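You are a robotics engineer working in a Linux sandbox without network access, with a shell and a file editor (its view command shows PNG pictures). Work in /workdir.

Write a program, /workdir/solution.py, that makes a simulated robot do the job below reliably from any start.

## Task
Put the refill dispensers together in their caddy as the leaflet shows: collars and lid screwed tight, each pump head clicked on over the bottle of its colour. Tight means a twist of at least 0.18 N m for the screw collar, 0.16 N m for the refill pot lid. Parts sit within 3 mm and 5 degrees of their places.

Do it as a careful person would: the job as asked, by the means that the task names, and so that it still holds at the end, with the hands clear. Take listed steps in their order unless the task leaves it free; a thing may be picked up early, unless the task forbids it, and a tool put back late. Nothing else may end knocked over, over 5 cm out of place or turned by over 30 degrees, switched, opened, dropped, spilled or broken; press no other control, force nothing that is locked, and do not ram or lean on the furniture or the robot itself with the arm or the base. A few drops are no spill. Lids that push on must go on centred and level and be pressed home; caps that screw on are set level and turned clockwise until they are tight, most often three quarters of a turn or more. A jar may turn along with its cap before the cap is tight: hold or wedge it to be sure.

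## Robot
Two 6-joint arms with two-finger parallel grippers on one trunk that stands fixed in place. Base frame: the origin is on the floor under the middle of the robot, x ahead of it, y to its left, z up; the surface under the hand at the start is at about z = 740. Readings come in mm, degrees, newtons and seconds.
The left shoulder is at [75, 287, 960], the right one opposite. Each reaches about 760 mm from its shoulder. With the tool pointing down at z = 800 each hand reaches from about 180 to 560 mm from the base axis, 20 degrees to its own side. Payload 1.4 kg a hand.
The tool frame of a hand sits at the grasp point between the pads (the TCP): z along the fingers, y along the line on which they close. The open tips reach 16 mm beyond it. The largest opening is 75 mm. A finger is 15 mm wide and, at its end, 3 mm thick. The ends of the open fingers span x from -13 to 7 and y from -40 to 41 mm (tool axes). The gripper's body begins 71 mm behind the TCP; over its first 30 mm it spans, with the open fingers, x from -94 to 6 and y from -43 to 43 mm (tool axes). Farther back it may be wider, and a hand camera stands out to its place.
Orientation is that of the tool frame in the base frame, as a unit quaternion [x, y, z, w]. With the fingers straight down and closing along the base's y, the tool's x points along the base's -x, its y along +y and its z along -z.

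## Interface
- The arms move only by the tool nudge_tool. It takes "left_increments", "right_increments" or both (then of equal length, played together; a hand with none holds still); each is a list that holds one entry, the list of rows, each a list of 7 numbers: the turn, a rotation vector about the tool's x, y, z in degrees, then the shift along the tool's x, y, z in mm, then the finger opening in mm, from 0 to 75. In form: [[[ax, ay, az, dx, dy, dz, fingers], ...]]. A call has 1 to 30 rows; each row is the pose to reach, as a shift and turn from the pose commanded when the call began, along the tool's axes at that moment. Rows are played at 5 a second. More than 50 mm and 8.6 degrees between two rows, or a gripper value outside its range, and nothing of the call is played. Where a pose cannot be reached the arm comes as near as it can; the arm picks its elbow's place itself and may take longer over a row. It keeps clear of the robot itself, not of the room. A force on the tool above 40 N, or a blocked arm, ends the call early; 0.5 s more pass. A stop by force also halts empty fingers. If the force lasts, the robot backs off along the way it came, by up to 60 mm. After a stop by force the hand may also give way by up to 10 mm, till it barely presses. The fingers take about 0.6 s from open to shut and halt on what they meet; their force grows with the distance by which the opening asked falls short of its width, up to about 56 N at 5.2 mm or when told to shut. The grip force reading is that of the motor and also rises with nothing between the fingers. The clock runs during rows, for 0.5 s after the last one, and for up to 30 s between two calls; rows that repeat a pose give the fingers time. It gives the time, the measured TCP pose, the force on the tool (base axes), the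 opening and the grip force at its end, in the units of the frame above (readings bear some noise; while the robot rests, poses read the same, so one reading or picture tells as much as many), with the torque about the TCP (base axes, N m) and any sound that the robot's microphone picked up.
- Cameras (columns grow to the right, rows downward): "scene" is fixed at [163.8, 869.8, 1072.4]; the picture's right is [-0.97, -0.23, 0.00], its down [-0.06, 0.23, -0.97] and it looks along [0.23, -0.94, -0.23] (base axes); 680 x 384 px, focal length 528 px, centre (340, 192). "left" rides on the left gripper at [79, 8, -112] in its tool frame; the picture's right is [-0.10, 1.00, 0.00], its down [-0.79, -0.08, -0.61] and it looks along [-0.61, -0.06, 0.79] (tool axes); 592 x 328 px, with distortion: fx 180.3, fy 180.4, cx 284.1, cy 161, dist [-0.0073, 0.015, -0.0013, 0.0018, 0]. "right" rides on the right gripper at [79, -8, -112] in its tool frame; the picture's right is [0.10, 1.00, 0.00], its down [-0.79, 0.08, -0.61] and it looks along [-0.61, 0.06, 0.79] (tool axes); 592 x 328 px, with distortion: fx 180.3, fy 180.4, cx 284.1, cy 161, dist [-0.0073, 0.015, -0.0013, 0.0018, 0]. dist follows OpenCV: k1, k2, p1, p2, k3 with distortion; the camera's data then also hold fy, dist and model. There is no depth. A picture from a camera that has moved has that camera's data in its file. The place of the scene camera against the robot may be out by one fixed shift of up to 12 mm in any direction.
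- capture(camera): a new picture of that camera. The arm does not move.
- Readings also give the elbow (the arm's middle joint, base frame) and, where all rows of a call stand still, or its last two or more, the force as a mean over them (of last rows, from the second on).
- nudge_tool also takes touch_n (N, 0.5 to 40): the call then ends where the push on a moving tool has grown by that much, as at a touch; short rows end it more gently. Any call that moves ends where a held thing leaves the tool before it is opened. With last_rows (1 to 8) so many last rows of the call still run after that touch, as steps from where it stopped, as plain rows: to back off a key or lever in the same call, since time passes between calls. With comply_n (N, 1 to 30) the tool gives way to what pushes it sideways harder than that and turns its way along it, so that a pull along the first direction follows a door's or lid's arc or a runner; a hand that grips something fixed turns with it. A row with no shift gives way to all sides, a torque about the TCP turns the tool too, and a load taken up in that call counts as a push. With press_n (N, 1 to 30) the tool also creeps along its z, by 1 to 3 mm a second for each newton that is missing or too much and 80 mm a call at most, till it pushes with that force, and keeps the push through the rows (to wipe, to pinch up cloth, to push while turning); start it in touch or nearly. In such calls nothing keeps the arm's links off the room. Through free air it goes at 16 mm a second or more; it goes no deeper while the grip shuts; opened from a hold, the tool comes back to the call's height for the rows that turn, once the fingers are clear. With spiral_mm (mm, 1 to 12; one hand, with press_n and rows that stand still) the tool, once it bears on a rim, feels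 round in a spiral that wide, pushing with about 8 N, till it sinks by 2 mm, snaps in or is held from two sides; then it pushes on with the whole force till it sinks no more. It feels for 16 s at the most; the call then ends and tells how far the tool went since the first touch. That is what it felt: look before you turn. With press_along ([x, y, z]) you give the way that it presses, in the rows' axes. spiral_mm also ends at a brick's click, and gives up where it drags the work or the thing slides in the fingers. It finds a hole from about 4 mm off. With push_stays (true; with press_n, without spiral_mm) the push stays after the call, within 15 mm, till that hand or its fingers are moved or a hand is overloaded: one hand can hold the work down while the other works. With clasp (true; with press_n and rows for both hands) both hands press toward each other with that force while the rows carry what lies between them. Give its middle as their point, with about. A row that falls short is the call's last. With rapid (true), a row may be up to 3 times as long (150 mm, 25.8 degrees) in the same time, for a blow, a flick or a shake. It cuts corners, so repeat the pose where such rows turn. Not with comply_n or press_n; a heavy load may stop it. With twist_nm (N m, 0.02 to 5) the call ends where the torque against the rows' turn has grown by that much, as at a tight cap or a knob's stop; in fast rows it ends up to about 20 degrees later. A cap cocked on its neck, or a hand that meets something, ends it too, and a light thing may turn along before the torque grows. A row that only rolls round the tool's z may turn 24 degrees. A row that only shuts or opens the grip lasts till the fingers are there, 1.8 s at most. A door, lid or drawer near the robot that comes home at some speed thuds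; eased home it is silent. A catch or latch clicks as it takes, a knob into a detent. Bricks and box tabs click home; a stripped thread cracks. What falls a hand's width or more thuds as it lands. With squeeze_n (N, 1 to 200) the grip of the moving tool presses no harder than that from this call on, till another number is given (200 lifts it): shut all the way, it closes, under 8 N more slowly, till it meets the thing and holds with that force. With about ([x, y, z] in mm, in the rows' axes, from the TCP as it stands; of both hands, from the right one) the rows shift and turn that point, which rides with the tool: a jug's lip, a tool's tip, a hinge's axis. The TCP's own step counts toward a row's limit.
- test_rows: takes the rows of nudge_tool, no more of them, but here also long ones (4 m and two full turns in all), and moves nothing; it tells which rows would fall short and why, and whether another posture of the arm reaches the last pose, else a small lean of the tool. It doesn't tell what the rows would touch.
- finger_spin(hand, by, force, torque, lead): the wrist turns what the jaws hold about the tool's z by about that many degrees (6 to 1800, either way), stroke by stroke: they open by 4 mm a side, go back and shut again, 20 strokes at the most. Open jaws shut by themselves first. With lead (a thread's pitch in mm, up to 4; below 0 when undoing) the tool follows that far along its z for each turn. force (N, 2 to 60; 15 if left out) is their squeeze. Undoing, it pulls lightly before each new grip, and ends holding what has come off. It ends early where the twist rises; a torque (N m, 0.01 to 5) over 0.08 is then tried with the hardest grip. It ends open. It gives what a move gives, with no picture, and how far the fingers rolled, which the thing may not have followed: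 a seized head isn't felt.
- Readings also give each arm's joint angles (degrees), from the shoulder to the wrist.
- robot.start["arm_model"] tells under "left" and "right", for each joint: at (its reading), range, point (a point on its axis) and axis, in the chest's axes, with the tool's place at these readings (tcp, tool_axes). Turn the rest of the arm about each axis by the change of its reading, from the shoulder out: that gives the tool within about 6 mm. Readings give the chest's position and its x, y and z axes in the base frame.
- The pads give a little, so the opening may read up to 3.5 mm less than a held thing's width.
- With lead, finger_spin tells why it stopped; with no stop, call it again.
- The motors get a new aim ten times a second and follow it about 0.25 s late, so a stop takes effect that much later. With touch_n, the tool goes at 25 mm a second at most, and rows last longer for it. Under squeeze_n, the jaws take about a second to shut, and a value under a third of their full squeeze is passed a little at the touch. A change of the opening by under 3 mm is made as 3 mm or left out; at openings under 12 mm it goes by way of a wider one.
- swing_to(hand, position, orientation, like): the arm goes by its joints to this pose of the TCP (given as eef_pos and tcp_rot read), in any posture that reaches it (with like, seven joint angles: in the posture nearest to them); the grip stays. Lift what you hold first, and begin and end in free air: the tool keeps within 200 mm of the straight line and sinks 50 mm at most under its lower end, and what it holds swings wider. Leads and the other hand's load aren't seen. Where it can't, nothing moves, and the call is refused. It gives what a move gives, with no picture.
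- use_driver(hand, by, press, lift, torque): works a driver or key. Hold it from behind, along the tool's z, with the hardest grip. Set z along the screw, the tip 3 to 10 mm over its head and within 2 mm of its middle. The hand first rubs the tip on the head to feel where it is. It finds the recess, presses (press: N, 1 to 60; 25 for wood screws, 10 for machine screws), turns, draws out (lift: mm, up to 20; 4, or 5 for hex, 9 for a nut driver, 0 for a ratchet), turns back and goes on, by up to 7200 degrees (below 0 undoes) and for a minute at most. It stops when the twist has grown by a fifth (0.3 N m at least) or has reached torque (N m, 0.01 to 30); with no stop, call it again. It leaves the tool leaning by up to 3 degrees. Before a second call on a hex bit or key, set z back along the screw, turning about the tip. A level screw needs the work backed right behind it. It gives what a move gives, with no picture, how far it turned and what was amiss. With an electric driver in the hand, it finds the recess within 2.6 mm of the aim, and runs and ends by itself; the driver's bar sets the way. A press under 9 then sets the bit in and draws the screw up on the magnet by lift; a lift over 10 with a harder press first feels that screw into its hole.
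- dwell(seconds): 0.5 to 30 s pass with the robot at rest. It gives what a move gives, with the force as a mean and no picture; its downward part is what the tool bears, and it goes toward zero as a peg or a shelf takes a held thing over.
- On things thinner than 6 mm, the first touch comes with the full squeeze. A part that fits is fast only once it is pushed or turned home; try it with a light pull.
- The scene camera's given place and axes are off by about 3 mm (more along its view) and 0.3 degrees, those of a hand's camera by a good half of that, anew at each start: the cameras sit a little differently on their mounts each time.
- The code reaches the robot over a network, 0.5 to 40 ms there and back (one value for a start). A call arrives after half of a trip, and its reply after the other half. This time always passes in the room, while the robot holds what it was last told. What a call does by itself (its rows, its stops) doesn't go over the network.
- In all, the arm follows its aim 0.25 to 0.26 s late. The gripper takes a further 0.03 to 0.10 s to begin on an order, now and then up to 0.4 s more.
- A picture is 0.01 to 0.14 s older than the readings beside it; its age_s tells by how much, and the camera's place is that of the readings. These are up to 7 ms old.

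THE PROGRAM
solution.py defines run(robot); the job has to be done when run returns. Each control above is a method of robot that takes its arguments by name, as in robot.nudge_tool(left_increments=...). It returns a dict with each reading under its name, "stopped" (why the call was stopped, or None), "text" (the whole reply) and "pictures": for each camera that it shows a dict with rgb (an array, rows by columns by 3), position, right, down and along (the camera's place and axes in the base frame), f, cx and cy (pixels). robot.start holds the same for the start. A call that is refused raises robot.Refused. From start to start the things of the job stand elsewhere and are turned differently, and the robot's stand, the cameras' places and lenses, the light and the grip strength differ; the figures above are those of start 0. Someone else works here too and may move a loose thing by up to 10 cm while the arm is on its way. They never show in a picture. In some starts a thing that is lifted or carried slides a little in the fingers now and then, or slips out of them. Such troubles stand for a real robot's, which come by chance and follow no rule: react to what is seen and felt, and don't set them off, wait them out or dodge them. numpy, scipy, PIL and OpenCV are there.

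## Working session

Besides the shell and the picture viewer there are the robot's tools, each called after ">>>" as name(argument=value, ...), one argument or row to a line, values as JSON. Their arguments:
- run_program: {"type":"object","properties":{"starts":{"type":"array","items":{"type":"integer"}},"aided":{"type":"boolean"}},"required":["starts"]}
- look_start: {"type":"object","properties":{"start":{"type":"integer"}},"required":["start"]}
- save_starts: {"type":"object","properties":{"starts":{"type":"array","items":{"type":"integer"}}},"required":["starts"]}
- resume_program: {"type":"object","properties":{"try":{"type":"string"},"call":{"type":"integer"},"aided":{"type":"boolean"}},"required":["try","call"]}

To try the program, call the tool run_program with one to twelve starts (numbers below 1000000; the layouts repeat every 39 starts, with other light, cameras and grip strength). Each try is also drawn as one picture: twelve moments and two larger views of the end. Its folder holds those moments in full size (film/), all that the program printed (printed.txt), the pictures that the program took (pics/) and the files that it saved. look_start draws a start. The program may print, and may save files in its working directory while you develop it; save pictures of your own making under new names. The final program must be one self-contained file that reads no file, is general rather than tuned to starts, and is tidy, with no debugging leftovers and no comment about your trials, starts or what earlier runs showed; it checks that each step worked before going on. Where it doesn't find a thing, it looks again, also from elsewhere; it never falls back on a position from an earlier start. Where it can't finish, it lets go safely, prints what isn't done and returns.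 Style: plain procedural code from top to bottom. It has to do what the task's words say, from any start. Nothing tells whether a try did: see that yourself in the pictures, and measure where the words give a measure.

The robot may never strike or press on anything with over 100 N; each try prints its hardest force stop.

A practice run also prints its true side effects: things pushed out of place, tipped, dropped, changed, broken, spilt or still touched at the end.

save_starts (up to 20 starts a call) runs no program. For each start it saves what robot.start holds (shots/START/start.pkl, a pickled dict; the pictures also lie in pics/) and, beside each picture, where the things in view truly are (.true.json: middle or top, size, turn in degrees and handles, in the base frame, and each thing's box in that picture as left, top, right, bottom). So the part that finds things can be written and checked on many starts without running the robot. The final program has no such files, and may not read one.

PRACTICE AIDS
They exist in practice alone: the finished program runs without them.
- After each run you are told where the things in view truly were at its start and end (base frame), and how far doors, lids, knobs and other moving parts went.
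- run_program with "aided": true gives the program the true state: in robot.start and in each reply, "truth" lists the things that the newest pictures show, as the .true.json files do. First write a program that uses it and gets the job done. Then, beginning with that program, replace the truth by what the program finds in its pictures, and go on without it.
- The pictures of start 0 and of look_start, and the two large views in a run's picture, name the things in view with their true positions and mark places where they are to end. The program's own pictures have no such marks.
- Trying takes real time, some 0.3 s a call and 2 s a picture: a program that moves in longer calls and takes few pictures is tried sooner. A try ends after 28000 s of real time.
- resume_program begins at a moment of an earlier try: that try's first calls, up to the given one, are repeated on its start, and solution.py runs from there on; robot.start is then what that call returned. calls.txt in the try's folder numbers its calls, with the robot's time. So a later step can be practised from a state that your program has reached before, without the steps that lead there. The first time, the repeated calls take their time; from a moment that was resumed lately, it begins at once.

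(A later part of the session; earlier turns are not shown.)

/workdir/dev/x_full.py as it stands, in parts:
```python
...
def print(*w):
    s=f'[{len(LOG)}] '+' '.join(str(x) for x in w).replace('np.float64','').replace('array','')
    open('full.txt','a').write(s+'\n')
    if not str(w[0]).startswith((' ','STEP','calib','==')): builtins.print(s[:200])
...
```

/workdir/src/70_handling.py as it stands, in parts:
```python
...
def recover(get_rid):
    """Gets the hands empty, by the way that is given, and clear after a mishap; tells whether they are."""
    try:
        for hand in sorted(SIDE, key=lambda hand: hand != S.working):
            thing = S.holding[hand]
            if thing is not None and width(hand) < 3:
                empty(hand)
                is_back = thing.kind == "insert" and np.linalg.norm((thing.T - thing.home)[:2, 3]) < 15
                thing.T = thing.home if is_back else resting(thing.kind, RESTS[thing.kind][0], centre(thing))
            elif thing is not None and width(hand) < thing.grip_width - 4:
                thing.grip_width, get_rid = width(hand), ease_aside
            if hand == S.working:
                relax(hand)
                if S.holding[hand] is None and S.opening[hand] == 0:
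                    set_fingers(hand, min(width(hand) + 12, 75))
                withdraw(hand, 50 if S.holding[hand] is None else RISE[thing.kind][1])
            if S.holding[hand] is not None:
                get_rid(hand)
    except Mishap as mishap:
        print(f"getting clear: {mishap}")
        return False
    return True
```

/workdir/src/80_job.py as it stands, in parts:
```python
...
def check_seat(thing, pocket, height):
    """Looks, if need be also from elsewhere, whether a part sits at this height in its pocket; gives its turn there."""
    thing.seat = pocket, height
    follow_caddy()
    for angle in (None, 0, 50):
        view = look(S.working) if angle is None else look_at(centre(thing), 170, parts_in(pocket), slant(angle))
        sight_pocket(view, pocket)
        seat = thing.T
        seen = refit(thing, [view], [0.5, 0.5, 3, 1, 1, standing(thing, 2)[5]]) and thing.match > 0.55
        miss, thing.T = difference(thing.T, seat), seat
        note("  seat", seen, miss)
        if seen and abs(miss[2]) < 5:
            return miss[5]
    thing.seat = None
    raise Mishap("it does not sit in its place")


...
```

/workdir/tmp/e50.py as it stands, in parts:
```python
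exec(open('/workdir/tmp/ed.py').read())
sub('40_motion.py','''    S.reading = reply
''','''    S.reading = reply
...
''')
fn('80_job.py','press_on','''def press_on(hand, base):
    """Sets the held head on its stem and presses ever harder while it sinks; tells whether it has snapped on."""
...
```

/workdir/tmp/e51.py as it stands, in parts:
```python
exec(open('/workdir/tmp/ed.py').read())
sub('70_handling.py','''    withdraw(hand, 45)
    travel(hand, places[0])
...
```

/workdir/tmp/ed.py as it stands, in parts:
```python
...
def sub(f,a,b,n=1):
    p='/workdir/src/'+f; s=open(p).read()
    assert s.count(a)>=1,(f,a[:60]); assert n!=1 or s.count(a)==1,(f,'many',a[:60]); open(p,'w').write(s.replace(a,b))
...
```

```bash
cd /workdir; for s in 56 73 78; do echo == $s; sed -n '/DROP insert/,$p' runs/050_start$s/full.txt | cut -c1-220 | head -24; done; grep -n "insert" src/20_shapes.py src/30_vision.py src/35_colours.py; cat src/35_colours.py
```

```text
== 56
[276] DROP insert [ 532.9  -252.43  871.35]
[278] an insert into the green bottle: it has slipped
[283]   refit caddy 431 0.68 0.001 [-0.41  0.04  0.09 -0.12 -0.07 -0.  ]
[285]   find insert white []
[285]   find insert white [(0.51, 0.66, [726.0, -405.0], 84), (0.38, 0.66, [643.0, -350.0], 84)]
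[289]   find insert white [(0.65, 0.47, [737.0, -421.0], 84), (0.28, 0.47, [657.0, -346.0], 84)]
[289]  plan insert white [ 697.03 -384.13  748.23] 84 -133 0 24 []
[289]  drag 74.06818589483268 right [[  -0.13    0.7     0.7   729.61]
 [   0.99    0.09    0.09 -379.86]
 [  -0.      0.71   -0.71  776.83]
 [   0.      0.      0.      1.  ]] [-34.7   -4.55  -0.  ]
[299]   find insert white [(0.51, 0.47, [708.0, -408.0], 84), (0.3, 0.47, [618.0, -348.0], 84)]
[299]   find insert white [(0.51, 0.47, [708.0, -408.0], 84), (0.3, 0.47, [618.0, -348.0], 84)]
[303]   find insert white [(0.48, 0.46, [704.0, -410.0], 84), (0.39, 0.46, [621.0, -343.0], 84)]
[315]   find insert white [(0.53, 0.49, [706.0, -411.0], 84), (0.4, 0.49, [619.0, -345.0], 84), (0.23, 0.63, [545.0, 327.0], 84), (0.19, 0.63, [447.0, 265.0], 84)]
[329]   find insert white [(0.28, 0.44, [513.0, 315.0], 84), (0.27, 0.44, [407.0, 311.0], 84), (0.19, 0.44, [373.0, 225.0], 84), (0.17, 0.44, [375.0, 335.0], 84), (0.0, 0.0, [661.0, -324.0], 84)]
[329]   find insert white [(0.5, 0.48, [705.0, -409.0], 84), (0.39, 0.48, [621.0, -342.0], 84), (0.19, 0.44, [373.0, 225.0], 84), (0.19, 0.43, [520.0, 307.0], 84), (0.17, 0.44, [375.0, 335.0], 84)]
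[329] an insert into the green bottle: it is not to be seen
[333]   refit caddy 391 0.74 0.002 [ 0.08  0.76  0.2   0.03  0.01 -0.09]
[345]   find insert white [(0.65, 0.54, [705.0, -410.0], 84), (0.45, 0.54, [618.0, -343.0], 84), (0.38, 0.57, [686.0, 94.0], 84), (0.29, 0.57, [776.0, 162.0], 84)]
[349]   find insert white [(0.58, 0.43, [711.0, -409.0], 84), (0.34, 0.43, [624.0, -341.0], 84)]
[363]   find insert white [(0.26, 0.4, [488.0, 315.0], 84), (0.22, 0.4, [380.0, 300.0], 84), (0.24, 0.35, [436.0, 309.0], 84), (0.21, 0.35, [331.0, 289.0], 84)]
[363]   find insert white [(0.65, 0.54, [705.0, -410.0], 84), (0.45, 0.54, [618.0, -343.0], 84), (0.26, 0.38, [488.0, 315.0], 84), (0.21, 0.38, [377.0, 300.0], 84), (0.21, 0.34, [436.0, 304.0], 84)]
[363] an insert into the green bottle: it is not to be seen
== 73
[239] DROP insert [ 515.03 -215.72  870.48]
[241] an insert into the green bottle: it has slipped
[246]   refit caddy 405 0.69 0.002 [-1.05  0.74  0.24  0.07  0.12 -0.11]
[248]   find insert white []
[248]   find insert white []
[252]   find insert white [(0.42, 0.66, [676.0, -94.0], 84), (0.42, 0.66, [674.0, 13.0], 84), (0.41, 0.6, [738.0, -383.0], 84), (0.32, 0.6, [649.0, -317.0], 84)]
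[264]   find insert white [(0.58, 0.54, [646.0, -424.0], 84), (0.39, 0.54, [581.0, -339.0], 84), (0.21, 0.41, [675.0, -300.0], 84), (0.19, 0.41, [753.0, -376.0], 84)]
[268]   find insert white [(0.51, 0.57, [651.0, -432.0], 84), (0.33, 0.57, [581.0, -350.0], 84)]
[281]   find insert white [(0.45, 0.62, [676.0, -92.0], 84), (0.33, 0.62, [675.0, 16.0], 84)]
[281]   find insert white [(0.46, 0.66, [654.0, -438.0], 84), (0.55, 0.53, [646.0, -426.0], 84), (0.36, 0.66, [584.0, -353.0], 84), (0.36, 0.61, [676.0, 21.0], 84), (0.34, 0.61, [677.0, -87.0], 84)]
[281] an insert into the green bottle: it is not to be seen
[285]   refit caddy 371 0.75 0.003 [ 0.06 -0.64  0.27  0.02  0.06  0.03]
[288]   find insert white [(0.64, 0.59, [649.0, -421.0], 84), (0.48, 0.61, [653.0, -439.0], 84), (0.38, 0.59, [583.0, -339.0], 84), (0.19, 0.61, [583.0, -353.0], 84)]
[288]   find insert white [(0.64, 0.59, [649.0, -421.0], 84), (0.48, 0.61, [653.0, -439.0], 84), (0.38, 0.59, [583.0, -339.0], 84), (0.19, 0.61, [583.0, -353.0], 84)]
[292]   find insert white [(0.69, 0.55, [622.0, -403.0], 84), (0.38, 0.55, [565.0, -314.0], 84)]
[292]  plan insert white [ 591.75 -358.56  748.23] 84 -145 0 25 []
[292]  drag inf None None None
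[292] an insert into the green bottle: no hand can get at it
[296]   refit caddy 376 0.67 0.001 [-0.14  0.24  0.07  0.03 -0.   -0.34]
[298]   find insert white [(0.48, 0.64, [625.0, -403.0], 84), (0.36, 0.64, [558.0, -321.0], 84)]
[298]   find insert white [(0.48, 0.64, [625.0, -403.0], 84), (0.36, 0.64, [558.0, -321.0], 84)]
[302]   find insert white []
[306]   find insert white [(0.54, 0.47, [635.0, -413.0], 84), (0.51, 0.47, [568.0, -327.0], 84), (0.37, 0.55, [683.0, -355.0], 84), (0.35, 0.55, [792.0, -370.0], 84), (0.47, 0.32, [540.0, -434.0], 84)]
[318]   find insert white [(0.45, 0.54, [640.0, -420.0], 84), (0.46, 0.43, [622.0, -368.0], 84), (0.33, 0.54, [570.0, -338.0], 84), (0.3, 0.43, [538.0, -437.0], 84), (0.24, 0.48, [758.0, -380.0], 84)]
== 78
[247] DROP insert [377.56 -87.97 878.4 ]
[249] an insert into the blue bottle: it has slipped
[254]   refit caddy 343 0.9 0.003 [-0.59 -1.18  0.31 -0.12  0.   -0.24]
[256]   find insert white []
[256]   find insert white [(0.57, 0.92, [365.0, -93.0], 84), (0.34, 0.92, [478.0, -92.0], 84), (0.43, 0.59, [636.0, 234.0], 84), (0.36, 0.59, [560.0, 177.0], 84)]
[262]   find insert white [(0.54, 0.55, [522.0, -86.0], 84), (0.29, 0.55, [417.0, -84.0], 84)]
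[268]   find insert white [(0.81, 0.77, [364.0, -89.0], 84), (0.46, 0.77, [473.0, -87.0], 84), (0.39, 0.61, [737.0, -244.0], 84), (0.36, 0.61, [625.0, -225.0], 84), (0.4, 0.51, [704.0, -242.0], 84)]
[274]   find insert white [(0.81, 0.74, [364.0, -90.0], 84), (0.34, 0.74, [473.0, -85.0], 84)]
[274]  plan insert white [417.93 -87.6  748.23] 84 92 0 28 []
[274]  drag 15.079624949656472 left [[  -0.53   -0.6     0.6   456.68]
 [  -0.85    0.38   -0.38 -112.07]
 [  -0.     -0.71   -0.71  776.83]
 [   0.      0.      0.      1.  ]] [-29.59  18.69  -0.  ]
[284]   find insert white []
[284]   find insert white [(0.54, 0.55, [724.0, -356.0], 84), (0.45, 0.6, [653.0, -308.0], 84), (0.46, 0.59, [505.0, -35.0], 84), (0.4, 0.6, [753.0, -348.0], 84), (0.29, 0.55, [729.0, -246.0], 84)]
[289]   find insert white [(0.8, 0.64, [356.0, -90.0], 84), (0.55, 0.56, [698.0, 273.0], 84), (0.46, 0.57, [712.0, 321.0], 84), (0.39, 0.64, [457.0, -52.0], 84), (0.42, 0.56, [595.0, 223.0], 84)]
[295]   find insert white [(0.89, 0.73, [356.0, -88.0], 84), (0.37, 0.73, [457.0, -46.0], 84)]
[295]  plan insert white [406.04 -66.79 748.23] 84 114 0 28 []
[295]  drag inf None None None
[295] an insert into the blue bottle: no hand can get at it
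[299]   refit caddy 327 0.87 0.0 [ 0.46  0.77  0.04  0.05 -0.   -0.09]
[301]   find insert white [(0.5, 0.56, [498.0, -16.0], 84), (0.22, 0.56, [401.0, -69.0], 84)]
[301]   find insert white [(0.5, 0.56, [498.0, -16.0], 84), (0.33, 0.57, [594.0, -239.0], 84), (0.29, 0.57, [703.0, -267.0], 84), (0.28, 0.55, [733.0, -275.0], 84), (0.25, 0.55, [629.0, -252.0], 84)]
[307]   find insert white [(0.83, 0.7, [357.0, -88.0], 84), (0.55, 0.56, [698.0, 274.0], 84), (0.4, 0.7, [454.0, -47.0], 84), (0.39, 0.55, [702.0, 278.0], 84), (0.37, 0.56, [601.0, 229.0], 84)]
src/20_shapes.py:29:    "insert": [drum(2, 0, 62), drum(6.5, 62, 80), drum(11.2, 80, 82.3), drum(6, 82.3, 97), drum(3, 97, 108.8)],
src/20_shapes.py:121:    "insert": np.vstack([flanks(2, 0, 58, 7), flanks(6.5, 62, 80, 3), flanks(5.9, 82, 97, 2.5), flanks(2.9, 97, 108.8, 2.5),
src/20_shapes.py:127:SWELL = {"bottle": 0.015, "pot": 0.015, "lid": 0.02, "collar": 0.03, "head": 0.04, "insert": 0.02, "caddy": 0.002, "rack": 0.002}
# ---------------------------------------------------------------- colours

def tints(image):
    """Red against green, blue against green, and brightness, on a logarithmic scale."""
    light = np.log(image + 4.0)
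    return np.stack([light[..., 0] - light[..., 1], light[..., 2] - light[..., 1], light[..., 1]], -1)


def learn_wood(views):
    """Notes the tint of the table in each camera; all colours are told against it."""
    for hand in SIDE:
        tops = [top_view(view, TABLE, np.arange(260, 560, 8.0), np.arange(-450, 450, 8.0)) for view in views if view.hand == hand]
        pixels = tints(np.vstack([image[valid] for image, valid in tops]))
        warmth = pixels[:, 0] - pixels[:, 1]
        S.wood[hand] = np.median(pixels[np.abs(warmth - np.percentile(warmth, 60)) < 0.15], 0)


def colours(view):
    """A mask of the picture for each colour."""
    if view.masks is None:
        red, blue, light = np.moveaxis(tints(cv2.GaussianBlur(view.image, (0, 0), 0.7)) - S.wood[view.hand], -1, 0)
        neutral = (np.abs(red + 0.16) < 0.11) & (np.abs(blue - 0.31) < 0.14)
        masks = {"green": (red < -0.26) & (blue < 0.24) & (red + 0.4 * blue < -0.22),
                 "blue": (blue - red > 0.68) & (red < -0.24) & (blue > 0.36),
                 "pink": (red > 0.04) & (blue > 0.2),
                 "gold": (red > -0.24) & ((blue < -0.26) | (red + 0.3 * blue < -0.065) & (blue < 0.02 + 0.14 * (light > 0.3))),
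                 "wood": (blue - red < 0.12) & (np.abs(red) < 0.15), "pale": blue - red > 0.14,
                 "grey": neutral & (light < -0.15), "white": neutral & (light >= -0.15)}
        masks["gold"] = cv2.morphologyEx(masks["gold"].astype(np.uint8), cv2.MORPH_OPEN, np.ones((3, 3), np.uint8)) > 0
        view.masks = {name: mask & (light > -2.3) & (view.free > 0) for name, mask in masks.items()}
    return view.masks
```

```bash
cd /workdir; cat > tmp/s2.py <<'E'
import glob,re,collections,numpy as np
for f in sorted(glob.glob('runs/03[6-9]_*/full.txt')+glob.glob('runs/04*_*/full.txt')+glob.glob('runs/05*_*/full.txt')):
    L=open(f).read().split('\n'); prev=False
    for i,(a,b) in enumerate(zip(L,L[1:])):
        if '  seat ' in b and 'refit' in a:
            p=a.split(); v=[float(x) for x in re.findall(r'-?\d+\.\d*',b.split('[')[2])]
            bad=abs(v[2])>3.2 or 'True' not in b
            if bad or prev: print(f.split('/')[1],p[0],p[2:6],v[:3],'|',L[i+2][6:40])
            prev=bad and (abs(v[2])>5 or 'True' not in b)
E
python3 tmp/s2.py
```

```text
037_start104 [544] ['collar', '27', '0.9', '0.047'] [0.27, -0.73, -4.76] | == checkpoint 544 the green head o
037_start11 [490] ['collar', '48', '0.94', '-0.01'] [-0.38, -0.55, 3.67] |   strokes right 0 -139 71
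037_start12 [521] ['collar', '48', '1.0', '-0.007'] [-0.68, 0.03, 5.77] |   refit caddy 171 0.9 0.001 [-1.65
037_start12 [524] ['collar', '45', '0.93', '0.02'] [-0.16, 0.18, -0.35] |   strokes right 8 -136 74
037_start18 [607] ['collar', '49', '0.79', '0.022'] [0.45, -0.09, 3.77] |   strokes right 0 -140 70
037_start62 [697] ['head', '71', '0.8', '0.001'] [-0.52, -0.66, 5.73] |   refit caddy 146 0.81 -0.0 [-1.92
037_start62 [700] ['head', '70', '0.9', '-0.017'] [0.18, -0.62, 0.2] | == checkpoint 700 the lid on the p
037_start93 [492] ['collar', '48', '0.96', '-0.023'] [0.17, -0.56, 4.2] |   strokes right 0 -140 70
037_start93 [564] ['head', '70', '0.92', '-0.032'] [0.22, -0.44, 3.28] |   refit caddy 347 0.75 0.002 [-0.6
038_start31 [494] ['collar', '49', '0.98', '0.001'] [-0.69, 0.22, 4.18] |   strokes left 0 -227 -17
038_start50 [494] ['collar', '49', '0.94', '-0.013'] [-0.35, -0.58, 3.3] |   strokes right 8 -138 72
038_start57 [682] ['head', '71', '0.91', '-0.003'] [-0.31, 0.33, 4.24] | == checkpoint 682 the lid on the p
039_start38 [400] ['collar', '49', '0.94', '-0.006'] [-0.89, -0.25, 4.34] |   strokes right 0 -146 64
039_start38 [529] ['collar', '26', '0.96', '0.053'] [-0.02, -0.56, -4.69] | == checkpoint 529 the green head o
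039_start89 [492] ['collar', '49', '0.94', '0.003'] [-0.37, -0.47, 4.32] |   strokes right 8 -138 72
039_start96 [645] ['head', '71', '0.87', '-0.004'] [-0.4, -0.77, 4.36] | == checkpoint 645 the lid on the p
041_start15 [513] ['collar', '48', '1.0', '-0.029'] [0.3, -0.63, 5.54] |   refit caddy 181 0.73 0.002 [ 1.0
041_start15 [515] ['collar', '44', '0.89', '-0.0'] [0.17, -0.22, 2.08] |   strokes right 0 -141 69
041_start38 [425] ['collar', '56', '0.89', '-0.009'] [-1.1, -0.43, 5.97] |   refit caddy 232 0.9 0.004 [-1.12
041_start38 [428] ['collar', '44', '0.93', '0.012'] [-0.03, 0.15, 1.16] |   strokes right 0 -145 65
041_start43 [742] ['head', '70', '0.41', '-0.052'] [0.0, 0.0, 0.0] |   refit caddy 320 0.75 0.0 [-0.61 
041_start43 [745] ['head', '69', '0.17', '-0.032'] [0.0, 0.0, 0.0] |   refit caddy 138 0.86 0.001 [-0.2
041_start43 [747] ['head', '71', '0.18', '-0.025'] [0.0, 0.0, 0.0] | the pink head on its bottle: it do
041_start43 [839] ['head', '70', '0.71', '0.005'] [0.03, -0.03, 0.71] | == checkpoint 839 the lid on the p
048_start34 [51] ['collar', '49', '0.76', '0.009'] [0.57, -0.3, 4.12] |  strokes right 0 -149 61
049_start51 [565] ['collar', '48', '0.98', '0.003'] [-0.49, 0.12, 4.8] |   strokes right 8 -137 73
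049_start56 [328] ['insert', '60', '0.41', '0.002'] [0.0, 0.0, 0.0] |   refit caddy 309 0.71 -0.004 [-0.
049_start56 [331] ['insert', '37', '0.42', '0.005'] [0.0, 0.0, 0.0] |   refit caddy 371 0.7 -0.001 [-0.3
049_start56 [333] ['insert', '35', '0.23', '-0.001'] [0.0, 0.0, 0.0] | an insert into the green bottle: i
049_start59 [584] ['collar', '49', '0.94', '0.005'] [0.51, -0.14, 3.3] |   strokes right 0 -146 64
050_start70 [416] ['insert', '70', '0.65', '0.049'] [0.1, 0.12, 4.49] | == checkpoint 416 an insert into t
050_start70 [690] ['collar', '49', '0.96', '-0.01'] [-0.75, 0.13, 4.42] |   strokes left 0 -227 -17
050_start75 [800] ['lid', '39', '0.82', '0.017'] [-2.33, 0.64, -4.03] |   strokes right 8 -57 56
050_start75 [909] ['lid', '33', '0.6', '-0.054'] [-0.24, 0.06, -5.44] |   refit caddy 64 0.82 -0.001 [-0.3
050_start75 [911] ['lid', '39', '0.53', '-0.015'] [-0.22, 0.67, -0.48] |   refit caddy 58 0.73 0.0 [ 1.26 -
050_start75 [913] ['lid', '38', '0.39', '0.002'] [0.0, 0.0, 0.0] | the lid on the pot: it does not si
050_start77 [464] ['collar', '56', '0.91', '-0.012'] [-0.89, 0.05, 4.93] |   strokes right 0 -146 64
```

```bash
cd /workdir; cat > tmp/e52.py <<'E'
exec(open('/workdir/tmp/ed.py').read())
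sub('40_motion.py','.grip_width - 4:','.grip_width - 7.5:')
sub('70_handling.py','.grip_width - 4:','.grip_width - 7.5:')
sub('80_job.py','for angle in (None, 0, 50):','for angle, allowed in ((None, 3.2), (0, 3.2), (50, 5)):')
sub('80_job.py','abs(miss[2]) < 5:','abs(miss[2]) < allowed:')
E
python3 tmp/e52.py; python3 dev/build.py dev/dbg.py dev/x_full.py; awk -F'[][]' '$2>=715 && $2<=765' runs/041_start43/full.txt | grep -v "refit" | cut -c1-180
```

```text
2361 lines
[722]   shut 16.4 [-2.2   0.11  9.22 -0.23 -0.81  5.41]
[724]   load head 54 0.78 0.059 [  0.69  -0.28 -13.27  -0.21  -0.     0.17] 16.4
[729]   load head 56 0.59 0.027 [ 0.07 -0.5  -0.03 -0.09 -0.1   0.02] 16.4
[731]   load head 53 0.51 0.035 [ 0.17  0.02 -0.02 -0.03 -0.08  0.05] 16.4
[734]   hover [  0.22   0.26 124.97   0.06  -0.08   0.13]
[736]   touch [ -1.61  -0.4  117.9    0.01   0.43  -0.15]
[737]   wiggle [ -4.72  -1.97 111.04  -0.83   1.56   0.1 ]
[738]   press 8 [ -8.47  -2.38 107.11  -0.28   2.18  -0.12] False
[742]   seat False [0. 0. 0. 0. 0. 0.]
[745]   seat False [0. 0. 0. 0. 0. 0.]
[747]   seat False [0. 0. 0. 0. 0. 0.]
[747] the pink head on its bottle: it does not sit in its place
[753]   find head pink []
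[753]   find head pink [(0.47, 0.72, [486.0, -66.0], 90), (0.44, 0.61, [484.0, -75.0], 0), (0.37, 0.72, [484.0, -84.0], 90)]
[757]   find head pink [(0.68, 0.75, [475.0, -80.0], 90), (0.55, 0.71, [483.0, -75.0], 0), (0.42, 0.72, [487.0, -67.0], 90)]
[757]  plan head pink [482.52 -75.18 748.99] 90 125 6 66 [((26.8), 'right', (346.5, (97.5), 0), (346.5, (97.5), 0), ([400.5 , -97.79, 748.99]), 90)]
```

>>> run_program(
  starts=[79,80,81,82,83,84,85,86,87,88,90,91],
)

```text
start 79: the program ran to its end; ended at 1682 s after 879 calls; force stops 0; side effects: none; picture: runs/051_start79/film.png
truly, at the start (base frame, mm): bottle caddy middle [431.0, 27.0, 755.0], turned -43.0 degrees; cleanser dispenser middle [597.0, 172.0, 787.0], turned -46.0 degrees; pump insert middle [522.0, -178.0, 812.0], turned -91.0 degrees; toner dispenser middle [503.0, 345.0, 795.0], turned -12.0 degrees; pump insert middle [521.0, -248.0, 812.0], turned -91.0 degrees; lotion dispenser middle [627.0, 336.0, 787.0], turned 25.0 degrees; pump insert middle [521.0, -318.0, 812.0], turned -91.0 degrees; refill pot middle [511.0, 270.0, 776.0], turned 66.0 degrees; screw collar middle [470.0, -167.0, 756.0], turned -64.0 degrees; pump head middle [444.0, -244.0, 757.0], turned -36.0 degrees; screw collar middle [620.0, -348.0, 748.0], turned 56.0 degrees; pump head middle [380.0, -299.0, 757.0], turned -101.0 degrees; screw collar middle [608.0, -213.0, 748.0], turned -77.0 degrees; pump head middle [409.0, -153.0, 757.0], turned -100.0 degrees; refill pot lid middle [431.0, 300.0, 756.0], turned -47.0 degrees; bottle board middle [465.0, 300.0, 745.0], turned -90.0 degrees
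truly, at the end (base frame, mm): bottle caddy middle [316.0, 26.0, 755.0], turned 90.0 degrees; cleanser dispenser middle [316.0, -67.0, 795.0], turned -92.0 degrees; pump insert middle [317.0, 58.0, 816.0], turned -100.0 degrees; toner dispenser middle [317.0, -5.0, 795.0], turned -91.0 degrees; pump insert middle [316.0, -6.0, 816.0], turned -92.0 degrees; lotion dispenser middle [317.0, 57.0, 795.0], turned -92.0 degrees; pump insert middle [316.0, -67.0, 816.0], turned -89.0 degrees; refill pot middle [317.0, 119.0, 776.0], turned 179.0 degrees; screw collar middle [316.0, -67.0, 838.0], turned -172.0 degrees; pump head middle [324.0, -67.0, 871.0], turned 90.0 degrees; screw collar middle [317.0, 57.0, 838.0], turned 26.0 degrees; pump head middle [325.0, -6.0, 871.0], turned 90.0 degrees; screw collar middle [317.0, -5.0, 838.0], turned -149.0 degrees; pump head middle [325.0, 58.0, 871.0], turned 90.0 degrees; refill pot lid middle [317.0, 119.0, 801.0], turned 161.0 degrees; bottle board middle [465.0, 300.0, 745.0], turned -90.0 degrees
[339] a collar on the green bottle: it is not where it was
[760] the lid on the pot: the caddy is not where it was
[879] All done.

start 80: the program ran to its end; ended at 1570 s after 782 calls; force stops 0; side effects: none; picture: runs/051_start80/film.png
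truly, at the start (base frame, mm): bottle caddy middle [420.0, 30.0, 755.0], turned -161.0 degrees; cleanser dispenser middle [444.0, 173.0, 795.0], turned -123.0 degrees; pump insert middle [480.0, -235.0, 812.0], turned -90.0 degrees; toner dispenser middle [452.0, 295.0, 795.0], turned 29.0 degrees; pump insert middle [480.0, -305.0, 812.0], turned -90.0 degrees; lotion dispenser middle [570.0, 224.0, 787.0], turned -70.0 degrees; pump insert middle [480.0, -375.0, 812.0], turned -90.0 degrees; refill pot middle [370.0, 290.0, 776.0], turned -90.0 degrees; screw collar middle [410.0, -235.0, 756.0], turned -90.0 degrees; pump head middle [358.0, -253.0, 757.0], turned 95.0 degrees; screw collar middle [413.0, -281.0, 756.0], turned -10.0 degrees; pump head middle [433.0, -386.0, 757.0], turned -110.0 degrees; screw collar middle [572.0, -331.0, 748.0], turned -74.0 degrees; pump head middle [308.0, -422.0, 749.0], turned -143.0 degrees; refill pot lid middle [376.0, 216.0, 756.0], turned -73.0 degrees; pump board middle [415.0, -305.0, 789.0], turned -90.0 degrees
truly, at the end (base frame, mm): bottle caddy middle [313.0, -20.0, 755.0], turned 89.0 degrees; cleanser dispenser middle [310.0, -113.0, 795.0], turned -91.0 degrees; pump insert middle [311.0, -113.0, 816.0], turned -93.0 degrees; toner dispenser middle [312.0, -51.0, 795.0], turned -92.0 degrees; pump insert middle [312.0, -51.0, 816.0], turned -84.0 degrees; lotion dispenser middle [313.0, 11.0, 795.0], turned 178.0 degrees; pump insert middle [312.0, 11.0, 816.0], turned -82.0 degrees; refill pot middle [314.0, 73.0, 776.0], turned 177.0 degrees; screw collar middle [310.0, -113.0, 838.0], turned 132.0 degrees; pump head middle [319.0, -112.0, 871.0], turned 90.0 degrees; screw collar middle [312.0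, -51.0, 838.0], turned -163.0 degrees; pump head middle [321.0, -51.0, 871.0], turned 89.0 degrees; screw collar middle [313.0, 11.0, 838.0], turned -136.0 degrees; pump head middle [321.0, 11.0, 871.0], turned 90.0 degrees; refill pot lid middle [314.0, 73.0, 801.0], turned 150.0 degrees; pump board middle [415.0, -305.0, 789.0], turned -90.0 degrees
[782] All done.

start 81: the program ran to its end; ended at 1525 s after 804 calls; force stops 0; side effects: none; picture: runs/051_start81/film.png
truly, at the start (base frame, mm): bottle caddy middle [406.0, 44.0, 755.0], turned 10.0 degrees; cleanser dispenser middle [505.0, 281.0, 795.0], turned 166.0 degrees; pump insert middle [480.0, -135.0, 812.0], turned -90.0 degrees; toner dispenser middle [437.0, 420.0, 795.0], turned -109.0 degrees; pump insert middle [480.0, -205.0, 812.0], turned -90.0 degrees; lotion dispenser middle [478.0, 357.0, 795.0], turned -80.0 degrees; pump insert middle [480.0, -275.0, 812.0], turned -90.0 degrees; refill pot middle [383.0, 381.0, 776.0], turned -80.0 degrees; screw collar middle [410.0, -135.0, 756.0], turned -90.0 degrees; pump head middle [531.0, -217.0, 749.0], turned -94.0 degrees; pump head middle [338.0, -210.0, 757.0], turned -162.0 degrees; screw collar middle [397.0, -297.0, 756.0], turned 79.0 degrees; pump head middle [303.0, -91.0, 749.0], turned 82.0 degrees; refill pot lid middle [412.0, 321.0, 756.0], turned -107.0 degrees; bottle board middle [434.0, 349.0, 745.0], turned -80.0 degrees; pump board middle [415.0, -205.0, 789.0], turned -90.0 degrees
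truly, at the end (base frame, mm): bottle caddy middle [308.0, 78.0, 755.0], turned 90.0 degrees; cleanser dispenser middle [309.0, -15.0, 795.0], turned -180.0 degrees; pump insert middle [308.0, 109.0, 816.0], turned -92.0 degrees; toner dispenser middle [308.0, 47.0, 795.0], turned 90.0 degrees; pump insert middle [309.0, 46.0, 816.0], turned -87.0 degrees; lotion dispenser middle [307.0, 109.0, 795.0], turned -179.0 degrees; pump insert middle [310.0, -15.0, 816.0], turned -75.0 degrees; refill pot middle [307.0, 171.0, 776.0], turned -1.0 degrees; screw collar middle [308.0, 47.0, 838.0], turned 128.0 degrees; pump head middle [318.0, -15.0, 871.0], turned 90.0 degrees; screw collar middle [307.0, 109.0, 838.0], turned 151.0 degrees; pump head middle [317.0, 47.0, 871.0], turned 92.0 degrees; screw collar middle [309.0, -15.0, 838.0], turned 131.0 degrees; pump head middle [316.0, 109.0, 871.0], turned 90.0 degrees; refill pot lid middle [307.0, 171.0, 801.0], turned 118.0 degrees; bottle board middle [434.0, 349.0, 745.0], turned -80.0 degrees
[804] All done.

start 82: the program ran to its end; ended at 1474 s after 742 calls; force stops 0; side effects: none; picture: runs/051_start82/film.png
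truly, at the start (base frame, mm): bottle caddy middle [429.0, 4.0, 755.0], turned -148.0 degrees; cleanser dispenser middle [460.0, 235.0, 795.0], turned -90.0 degrees; pump insert middle [480.0, -185.0, 812.0], turned -90.0 degrees; toner dispenser middle [460.0, 365.0, 795.0], turned -90.0 degrees; pump insert middle [480.0, -255.0, 812.0], turned -90.0 degrees; lotion dispenser middle [561.0, 308.0, 787.0], turned 66.0 degrees; pump insert middle [480.0, -325.0, 812.0], turned -90.0 degrees; refill pot middle [370.0, 340.0, 776.0], turned -90.0 degrees; screw collar middle [342.0, -197.0, 756.0], turned 33.0 degrees; pump head middle [347.0, -255.0, 757.0], turned -90.0 degrees; screw collar middle [434.0, -275.0, 756.0], turned 147.0 degrees; pump head middle [559.0, -359.0, 749.0], turned -69.0 degrees; screw collar middle [574.0, -233.0, 748.0], turned -174.0 degrees; pump head middle [323.0, -387.0, 749.0], turned 17.0 degrees; refill pot lid middle [539.0, 170.0, 748.0], turned 52.0 degrees; bottle board middle [415.0, 300.0, 745.0], turned -90.0 degrees
truly, at the end (base frame, mm): bottle caddy middle [317.0, 15.0, 755.0], turned 90.0 degrees; cleanser dispenser middle [318.0, -79.0, 795.0], turned -90.0 degrees; pump insert middle [317.0, 45.0, 816.0], turned -89.0 degrees; toner dispenser middle [318.0, -17.0, 795.0], turned 179.0 degrees; pump insert middle [318.0, -17.0, 816.0], turned -74.0 degrees; lotion dispenser middle [317.0, 45.0, 795.0], turned 0.0 degrees; pump insert middle [318.0, -79.0, 816.0], turned -92.0 degrees; refill pot middle [317.0, 108.0, 776.0], turned 179.0 degrees; screw collar middle [318.0, -79.0, 838.0], turned -4.0 degrees; pump head middle [327.0, -79.0, 871.0], turned 91.0 degrees; screw collar middle [318.0, -17.0,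 838.0], turned -23.0 degrees; pump head middle [326.0, -17.0, 871.0], turned 89.0 degrees; screw collar middle [317.0, 45.0, 838.0], turned -93.0 degrees; pump head middle [325.0, 45.0, 871.0], turned 91.0 degrees; refill pot lid middle [317.0, 108.0, 801.0], turned 0.0 degrees; pump board middle [416.0, -255.0, 789.0], turned -90.0 degrees
[742] All done.

start 83: the program ran to its end; ended at 1562 s after 792 calls; force stops 0; side effects: none; picture: runs/051_start83/film.png
truly, at the start (base frame, mm): bottle caddy middle [443.0, 62.0, 755.0], turned -95.0 degrees; cleanser dispenser middle [460.0, 285.0, 795.0], turned -90.0 degrees; pump insert middle [480.0, -135.0, 812.0], turned -90.0 degrees; toner dispenser middle [460.0, 415.0, 795.0], turned -90.0 degrees; pump insert middle [480.0, -205.0, 812.0], turned -90.0 degrees; lotion dispenser middle [570.0, 307.0, 787.0], turned 39.0 degrees; pump insert middle [480.0, -275.0, 812.0], turned -90.0 degrees; refill pot middle [389.0, 383.0, 776.0], turned 100.0 degrees; screw collar middle [410.0, -135.0, 756.0], turned -90.0 degrees; pump head middle [375.0, -203.0, 757.0], turned 147.0 degrees; screw collar middle [435.0, -201.0, 756.0], turned -96.0 degrees; pump head middle [347.0, -275.0, 757.0], turned -90.0 degrees; screw collar middle [423.0, -284.0, 756.0], turned 42.0 degrees; pump head middle [303.0, -174.0, 749.0], turned 61.0 degrees; refill pot lid middle [541.0, 226.0, 748.0], turned -99.0 degrees; bottle board middle [415.0, 350.0, 745.0], turned -90.0 degrees
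truly, at the end (base frame, mm): bottle caddy middle [320.0, 61.0, 755.0], turned 80.0 degrees; cleanser dispenser middle [304.0, -30.0, 795.0], turned -98.0 degrees; pump insert middle [325.0, 92.0, 816.0], turned -86.0 degrees; toner dispenser middle [315.0, 30.0, 795.0], turned 170.0 degrees; pump insert middle [314.0, 30.0, 816.0], turned -101.0 degrees; lotion dispenser middle [324.0, 92.0, 795.0], turned -100.0 degrees; pump insert middle [304.0, -31.0, 816.0], turned -84.0 degrees; refill pot middle [335.0, 153.0, 776.0], turned -11.0 degrees; screw collar middle [304.0, -30.0, 838.0], turned 128.0 degrees; pump head middle [313.0, -32.0, 871.0], turned 79.0 degrees; screw collar middle [324.0, 92.0, 838.0], turned -97.0 degrees; pump head middle [323.0, 29.0, 871.0], turned 80.0 degrees; screw collar middle [315.0, 30.0, 838.0], turned -67.0 degrees; pump head middle [333.0, 91.0, 871.0], turned 80.0 degrees; refill pot lid middle [335.0, 153.0, 801.0], turned -161.0 degrees; bottle board middle [415.0, 350.0, 745.0], turned -90.0 degrees
[792] All done.

start 84: the program ran to its end; ended at 1555 s after 772 calls; force stops 0; side effects: none; picture: runs/051_start84/film.png
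truly, at the start (base frame, mm): bottle caddy middle [471.0, -49.0, 755.0], turned -161.0 degrees; cleanser dispenser middle [616.0, 164.0, 787.0], turned 87.0 degrees; pump insert middle [527.0, -225.0, 812.0], turned -89.0 degrees; toner dispenser middle [488.0, 334.0, 795.0], turned -94.0 degrees; pump insert middle [528.0, -295.0, 812.0], turned -89.0 degrees; lotion dispenser middle [522.0, 215.0, 795.0], turned -144.0 degrees; pump insert middle [529.0, -365.0, 812.0], turned -89.0 degrees; refill pot middle [420.0, 290.0, 776.0], turned -90.0 degrees; screw collar middle [417.0, -217.0, 756.0], turned -28.0 degrees; pump head middle [438.0, -296.0, 757.0], turned -61.0 degrees; screw collar middle [385.0, -379.0, 756.0], turned 0.0 degrees; pump head middle [619.0, -314.0, 749.0], turned 57.0 degrees; screw collar middle [457.0, -345.0, 756.0], turned 32.0 degrees; pump head middle [366.0, -285.0, 757.0], turned -138.0 degrees; refill pot lid middle [431.0, 220.0, 756.0], turned -41.0 degrees; pump board middle [463.0, -296.0, 789.0], turned -89.0 degrees
truly, at the end (base frame, mm): bottle caddy middle [310.0, -14.0, 755.0], turned 90.0 degrees; cleanser dispenser middle [310.0, -107.0, 795.0], turned -1.0 degrees; pump insert middle [310.0, -107.0, 816.0], turned -106.0 degrees; toner dispenser middle [309.0, -45.0, 795.0], turned -180.0 degrees; pump insert middle [309.0, -45.0, 816.0], turned -77.0 degrees; lotion dispenser middle [310.0, 17.0, 795.0], turned 179.0 degrees; pump insert middle [309.0, 16.0, 816.0], turned -58.0 degrees; refill pot middle [309.0, 79.0, 776.0], turned -1.0 degrees; screw collar middle [309.0, -45.0, 838.0], turned -104.0 degrees; pump head middle [318.0, -107.0, 871.0], turned 91.0 degrees; screw collar middle [310.0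, -107.0, 838.0], turned -54.0 degrees; pump head middle [318.0, -45.0, 871.0], turned 91.0 degrees; screw collar middle [310.0, 17.0, 838.0], turned 33.0 degrees; pump head middle [318.0, 16.0, 871.0], turned 90.0 degrees; refill pot lid middle [309.0, 79.0, 801.0], turned -170.0 degrees; pump board middle [463.0, -296.0, 789.0], turned -89.0 degrees
[772] All done.

start 85: the program ran to its end; ended at 1975 s after 1070 calls; force stops 0; side effects: none; picture: runs/051_start85/film.png
truly, at the start (base frame, mm): bottle caddy middle [371.0, -110.0, 755.0], turned -171.0 degrees; cleanser dispenser middle [410.0, 135.0, 795.0], turned -90.0 degrees; pump insert middle [409.0, -259.0, 812.0], turned -88.0 degrees; toner dispenser middle [429.0, 283.0, 795.0], turned -95.0 degrees; pump insert middle [411.0, -329.0, 812.0], turned -88.0 degrees; lotion dispenser middle [521.0, 236.0, 787.0], turned 141.0 degrees; pump insert middle [413.0, -399.0, 812.0], turned -88.0 degrees; refill pot middle [320.0, 240.0, 776.0], turned -90.0 degrees; screw collar middle [308.0, -249.0, 756.0], turned -2.0 degrees; pump head middle [293.0, -388.0, 757.0], turned -53.0 degrees; screw collar middle [516.0, -405.0, 748.0], turned -37.0 degrees; pump head middle [509.0, -465.0, 749.0], turned 126.0 degrees; screw collar middle [519.0, -329.0, 748.0], turned -53.0 degrees; pump head middle [265.0, -255.0, 757.0], turned -166.0 degrees; refill pot lid middle [310.0, 143.0, 756.0], turned 163.0 degrees; bottle board middle [365.0, 200.0, 745.0], turned -90.0 degrees
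truly, at the end (base frame, mm): bottle caddy middle [298.0, -42.0, 755.0], turned 90.0 degrees; cleanser dispenser middle [298.0, -135.0, 795.0], turned 179.0 degrees; pump insert middle [298.0, -136.0, 816.0], turned -92.0 degrees; toner dispenser middle [298.0, -73.0, 795.0], turned 179.0 degrees; pump insert middle [298.0, -74.0, 816.0], turned -75.0 degrees; lotion dispenser middle [298.0, -11.0, 795.0], turned 90.0 degrees; pump insert middle [297.0, -11.0, 816.0], turned -57.0 degrees; refill pot middle [297.0, 51.0, 776.0], turned 89.0 degrees; screw collar middle [298.0, -135.0, 838.0], turned -81.0 degrees; pump head middle [306.0, -136.0, 871.0], turned 91.0 degrees; screw collar middle [298.0, -73.0, 838.0], turned -2.0 degrees; pump head middle [306.0, -74.0, 871.0], turned 90.0 degrees; screw collar middle [298.0, -11.0, 838.0], turned -25.0 degrees; pump head middle [306.0, -12.0, 871.0], turned 87.0 degrees; refill pot lid middle [297.0, 51.0, 801.0], turned 23.0 degrees; pump board middle [346.0, -331.0, 789.0], turned -88.0 degrees
[202] the gold pot into its pocket: it does not go in
[762] a collar on the pink bottle: it is not where it was
[950] the lid on the pot: something is in the way
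[965] the lid on the pot: something is in the way
[979] the lid on the pot: something is in the way
[1070] All done.

start 86: the program ran to its end; ended at 1597 s after 862 calls; force stops 6, the hardest at 48 N; side effects: none; picture: runs/051_start86/film.png
truly, at the start (base frame, mm): bottle caddy middle [440.0, -71.0, 755.0], turned -81.0 degrees; cleanser dispenser middle [507.0, 227.0, 787.0], turned -50.0 degrees; pump insert middle [429.0, -289.0, 812.0], turned -91.0 degrees; toner dispenser middle [378.0, 278.0, 795.0], turned 6.0 degrees; pump insert middle [427.0, -359.0, 812.0], turned -91.0 degrees; lotion dispenser middle [524.0, 155.0, 787.0], turned -118.0 degrees; pump insert middle [426.0, -429.0, 812.0], turned -91.0 degrees; refill pot middle [345.0, 213.0, 776.0], turned -118.0 degrees; screw collar middle [334.0, -279.0, 756.0], turned -31.0 degrees; pump head middle [294.0, -357.0, 757.0], turned -91.0 degrees; pump head middle [382.0, -332.0, 757.0], turned -115.0 degrees; screw collar middle [362.0, -394.0, 756.0], turned 76.0 degrees; pump head middle [274.0, -268.0, 757.0], turned 42.0 degrees; refill pot lid middle [324.0, 129.0, 756.0], turned 56.0 degrees; pump board middle [362.0, -358.0, 789.0], turned -91.0 degrees; bottle board middle [365.0, 200.0, 745.0], turned -90.0 degrees
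truly, at the end (base frame, mm): bottle caddy middle [354.0, -14.0, 761.0], turned 61.0 degrees; cleanser dispenser middle [309.0, -98.0, 797.0], turned -120.0 degrees; pump insert middle [369.0, 9.0, 824.0], turned -103.0 degrees; toner dispenser middle [339.0, -43.0, 800.0], turned -31.0 degrees; pump insert middle [339.0, -44.0, 821.0], turned -108.0 degrees; lotion dispenser middle [369.0, 11.0, 802.0], turned 151.0 degrees; pump insert middle [309.0, -99.0, 819.0], turned -88.0 degrees; refill pot middle [399.0, 65.0, 786.0], turned -29.0 degrees; screw collar middle [309.0, -100.0, 841.0], turned -141.0 degrees; pump head middle [294.0, -357.0, 757.0], turned -91.0 degrees; screw collar middle [369.0, 8.0, 852.0], turned 47.0 degrees; pump head middle [382.0, -332.0, 757.0], turned -115.0 degrees; screw collar middle [339.0, -45.0, 843.0], turned 133.0 degrees; pump head middle [274.0, -268.0, 757.0], turned 42.0 degrees; refill pot lid middle [325.0, 129.0, 756.0], turned 56.0 degrees; pump board middle [362.0, -358.0, 789.0], turned -91.0 degrees
[103] the caddy to a handy place: the arm has been stopped
[118] the caddy to a handy place: something is in the way
[714] a collar on the pink bottle: something is in the way
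[810] a collar on the pink bottle: it does not sit in its place
[829] a collar on the pink bottle: the arm has been stopped
[835] a collar on the pink bottle: the arm has been stopped
[841] a collar on the pink bottle: the arm has been stopped
[847] a collar on the pink bottle: the arm has been stopped
[853] a collar on the pink bottle: the arm has been stopped
[859] a collar on the pink bottle: the arm has been stopped
[862] Not done: a collar on the pink bottle; the green head on its bottle; the blue head on its bottle; the pink head on its bottle; the lid on the pot

start 87: the program ran to its end; ended at 1485 s after 789 calls; force stops 0; side effects: none; picture: runs/051_start87/film.png
truly, at the start (base frame, mm): bottle caddy middle [361.0, -5.0, 755.0], turned -5.0 degrees; cleanser dispenser middle [369.0, 214.0, 795.0], turned 65.0 degrees; pump insert middle [432.0, -190.0, 812.0], turned -95.0 degrees; toner dispenser middle [367.0, 353.0, 795.0], turned -178.0 degrees; pump insert middle [427.0, -260.0, 812.0], turned -95.0 degrees; lotion dispenser middle [290.0, 241.0, 795.0], turned -79.0 degrees; pump insert middle [421.0, -329.0, 812.0], turned -95.0 degrees; refill pot middle [504.0, 175.0, 768.0], turned 159.0 degrees; screw collar middle [327.0, -187.0, 756.0], turned 5.0 degrees; pump head middle [304.0, -277.0, 757.0], turned -96.0 degrees; screw collar middle [523.0, -325.0, 748.0], turned -6.0 degrees; pump head middle [380.0, -270.0, 757.0], turned 74.0 degrees; screw collar middle [351.0, -324.0, 756.0], turned -95.0 degrees; pump head middle [272.0, -203.0, 757.0], turned -58.0 degrees; refill pot lid middle [495.0, 311.0, 748.0], turned 94.0 degrees; pump board middle [362.0, -254.0, 789.0], turned -95.0 degrees
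truly, at the end (base frame, mm): bottle caddy middle [308.0, 27.0, 755.0], turned 88.0 degrees; cleanser dispenser middle [305.0, -66.0, 795.0], turned 88.0 degrees; pump insert middle [309.0, 58.0, 816.0], turned -78.0 degrees; toner dispenser middle [307.0, -4.0, 795.0], turned 87.0 degrees; pump insert middle [307.0, -5.0, 816.0], turned -102.0 degrees; lotion dispenser middle [309.0, 58.0, 795.0], turned -92.0 degrees; pump insert middle [304.0, -66.0, 816.0], turned -79.0 degrees; refill pot middle [311.0, 120.0, 776.0], turned 87.0 degrees; screw collar middle [305.0, -66.0, 838.0], turned -70.0 degrees; pump head middle [313.0, -66.0, 871.0], turned 88.0 degrees; screw collar middle [309.0, 58.0, 838.0], turned -52.0 degrees; pump head middle [315.0, -5.0, 871.0], turned 88.0 degrees; screw collar middle [307.0, -4.0, 838.0], turned -7.0 degrees; pump head middle [318.0, 58.0, 871.0], turned 88.0 degrees; refill pot lid middle [311.0, 120.0, 801.0], turned -108.0 degrees; bottle board middle [349.0, 289.0, 745.0], turned -89.0 degrees
[560] the green head on its bottle: it is not where it was
[789] All done.

start 88: the program ran to its end; ended at 1912 s after 986 calls; force stops 0; side effects: none; picture: runs/051_start88/film.png
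truly, at the start (base frame, mm): bottle caddy middle [464.0, -113.0, 755.0], turned 14.0 degrees; cleanser dispenser middle [508.0, 120.0, 795.0], turned -94.0 degrees; pump insert middle [530.0, -285.0, 812.0], turned -90.0 degrees; toner dispenser middle [510.0, 265.0, 795.0], turned -90.0 degrees; pump insert middle [530.0, -355.0, 812.0], turned -90.0 degrees; lotion dispenser middle [614.0, 145.0, 787.0], turned 1.0 degrees; pump insert middle [530.0, -425.0, 812.0], turned -90.0 degrees; refill pot middle [420.0, 240.0, 776.0], turned -90.0 degrees; screw collar middle [460.0, -285.0, 756.0], turned -90.0 degrees; pump head middle [381.0, -356.0, 757.0], turned -145.0 degrees; screw collar middle [460.0, -355.0, 756.0], turned -90.0 degrees; pump head middle [463.0, -406.0, 757.0], turned 23.0 degrees; screw collar middle [619.0, -371.0, 748.0], turned 129.0 degrees; pump head middle [375.0, -282.0, 757.0], turned 172.0 degrees; refill pot lid middle [420.0, 160.0, 756.0], turned -90.0 degrees; bottle board middle [465.0, 200.0, 745.0], turned -90.0 degrees
truly, at the end (base frame, mm): bottle caddy middle [319.0, 2.0, 755.0], turned 91.0 degrees; cleanser dispenser middle [321.0, -91.0, 795.0], turned -89.0 degrees; pump insert middle [319.0, 34.0, 816.0], turned -75.0 degrees; toner dispenser middle [320.0, -29.0, 795.0], turned -179.0 degrees; pump insert middle [319.0, -29.0, 816.0], turned -74.0 degrees; lotion dispenser middle [319.0, 34.0, 795.0], turned -90.0 degrees; pump insert middle [320.0, -91.0, 816.0], turned -74.0 degrees; refill pot middle [318.0, 95.0, 776.0], turned -91.0 degrees; screw collar middle [320.0, -29.0, 838.0], turned -12.0 degrees; pump head middle [329.0, -91.0, 871.0], turned 91.0 degrees; screw collar middle [321.0, -91.0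, 838.0], turned -24.0 degrees; pump head middle [328.0, -29.0, 871.0], turned 91.0 degrees; screw collar middle [319.0, 34.0, 838.0], turned 161.0 degrees; pump head middle [327.0, 34.0, 871.0], turned 92.0 degrees; refill pot lid middle [318.0, 95.0, 801.0], turned 156.0 degrees; pump board middle [465.0, -355.0, 789.0], turned -90.0 degrees
[639] a collar on the pink bottle: it has slipped
[986] All done.

start 90: the program ran to its end; ended at 1586 s after 839 calls; force stops 0; side effects: none; picture: runs/051_start90/film.png
truly, at the start (base frame, mm): bottle caddy middle [414.0, 81.0, 755.0], turned 76.0 degrees; cleanser dispenser middle [522.0, 359.0, 787.0], turned 134.0 degrees; pump insert middle [430.0, -135.0, 812.0], turned -90.0 degrees; toner dispenser middle [410.0, 415.0, 795.0], turned -90.0 degrees; pump insert middle [430.0, -205.0, 812.0], turned -90.0 degrees; lotion dispenser middle [422.0, 323.0, 795.0], turned 127.0 degrees; pump insert middle [430.0, -275.0, 812.0], turned -90.0 degrees; refill pot middle [307.0, 337.0, 776.0], turned 176.0 degrees; screw collar middle [360.0, -135.0, 756.0], turned -90.0 degrees; pump head middle [516.0, -291.0, 749.0], turned -68.0 degrees; screw collar middle [359.0, -299.0, 756.0], turned 30.0 degrees; pump head middle [336.0, -239.0, 757.0], turned -172.0 degrees; screw collar middle [300.0, -171.0, 756.0], turned 37.0 degrees; pump head middle [306.0, -122.0, 757.0], turned -81.0 degrees; refill pot lid middle [343.0, 277.0, 756.0], turned 79.0 degrees; pump board middle [365.0, -205.0, 789.0], turned -90.0 degrees
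truly, at the end (base frame, mm): bottle caddy middle [307.0, 71.0, 755.0], turned 88.0 degrees; cleanser dispenser middle [304.0, -22.0, 795.0], turned 88.0 degrees; pump insert middle [303.0, -23.0, 816.0], turned -104.0 degrees; toner dispenser middle [305.0, 40.0, 795.0], turned 178.0 degrees; lotion dispenser middle [308.0, 103.0, 795.0], turned 88.0 degrees; pump insert middle [308.0, 103.0, 816.0], turned -61.0 degrees; refill pot middle [310.0, 164.0, 776.0], turned 176.0 degrees; screw collar middle [305.0, 40.0, 838.0], turned -73.0 degrees; pump head middle [312.0, -23.0, 871.0], turned 88.0 degrees; screw collar middle [308.0, 103.0, 838.0], turned -80.0 degrees; pump head middle [314.0, 39.0, 871.0], turned 86.0 degrees; screw collar middle [304.0, -22.0, 838.0], turned -13.0 degrees; pump head middle [317.0, 103.0, 871.0], turned 86.0 degrees; refill pot lid middle [310.0, 164.0, 801.0], turned -13.0 degrees; bottle board middle [365.0, 350.0, 745.0], turned -90.0 degrees; pump board middle [365.0, -205.0, 789.0], turned -90.0 degrees
[318] a collar on the green bottle: it is not where it was
[401] a collar on the blue bottle: it is not where it was
[839] All done.

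start 91: the program ran to its end; ended at 1515 s after 792 calls; force stops 0; side effects: none; picture: runs/051_start91/film.png
truly, at the start (base frame, mm): bottle caddy middle [421.0, -12.0, 755.0], turned 52.0 degrees; cleanser dispenser middle [560.0, 244.0, 787.0], turned -139.0 degrees; pump insert middle [480.0, -235.0, 812.0], turned -90.0 degrees; toner dispenser middle [460.0, 315.0, 795.0], turned -90.0 degrees; pump insert middle [480.0, -305.0, 812.0], turned -90.0 degrees; lotion dispenser middle [372.0, 184.0, 795.0], turned -144.0 degrees; pump insert middle [480.0, -375.0, 812.0], turned -90.0 degrees; refill pot middle [345.0, 290.0, 777.0], turned -114.0 degrees; screw collar middle [377.0, -225.0, 756.0], turned -1.0 degrees; pump head middle [343.0, -353.0, 757.0], turned 43.0 degrees; screw collar middle [577.0, -348.0, 748.0], turned -79.0 degrees; pump head middle [563.0, -278.0, 749.0], turned 120.0 degrees; screw collar middle [412.0, -285.0, 756.0], turned 7.0 degrees; pump head middle [329.0, -239.0, 757.0], turned 175.0 degrees; refill pot lid middle [445.0, 169.0, 756.0], turned -46.0 degrees; pump board middle [415.0, -305.0, 789.0], turned -90.0 degrees
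truly, at the end (base frame, mm): bottle caddy middle [320.0, -21.0, 755.0], turned 80.0 degrees; cleanser dispenser middle [304.0, -112.0, 795.0], turned 170.0 degrees; pump insert middle [326.0, 9.0, 816.0], turned -99.0 degrees; toner dispenser middle [315.0, -52.0, 795.0], turned 169.0 degrees; pump insert middle [315.0, -52.0, 816.0], turned -85.0 degrees; lotion dispenser middle [325.0, 10.0, 795.0], turned -100.0 degrees; pump insert middle [304.0, -113.0, 816.0], turned -71.0 degrees; refill pot middle [336.0, 70.0, 776.0], turned 168.0 degrees; screw collar middle [304.0, -112.0, 838.0], turned -87.0 degrees; pump head middle [312.0, -114.0, 871.0], turned 81.0 degrees; screw collar middle [325.0, 10.0, 838.0], turned -136.0 degrees; pump head middle [323.0, -53.0, 871.0], turned 79.0 degrees; screw collar middle [315.0, -52.0, 838.0], turned -134.0 degrees; pump head middle [334.0, 8.0, 871.0], turned 80.0 degrees; refill pot lid middle [336.0, 70.0, 801.0], turned -120.0 degrees; pump board middle [415.0, -305.0, 789.0], turned -90.0 degrees
[792] All done.
```

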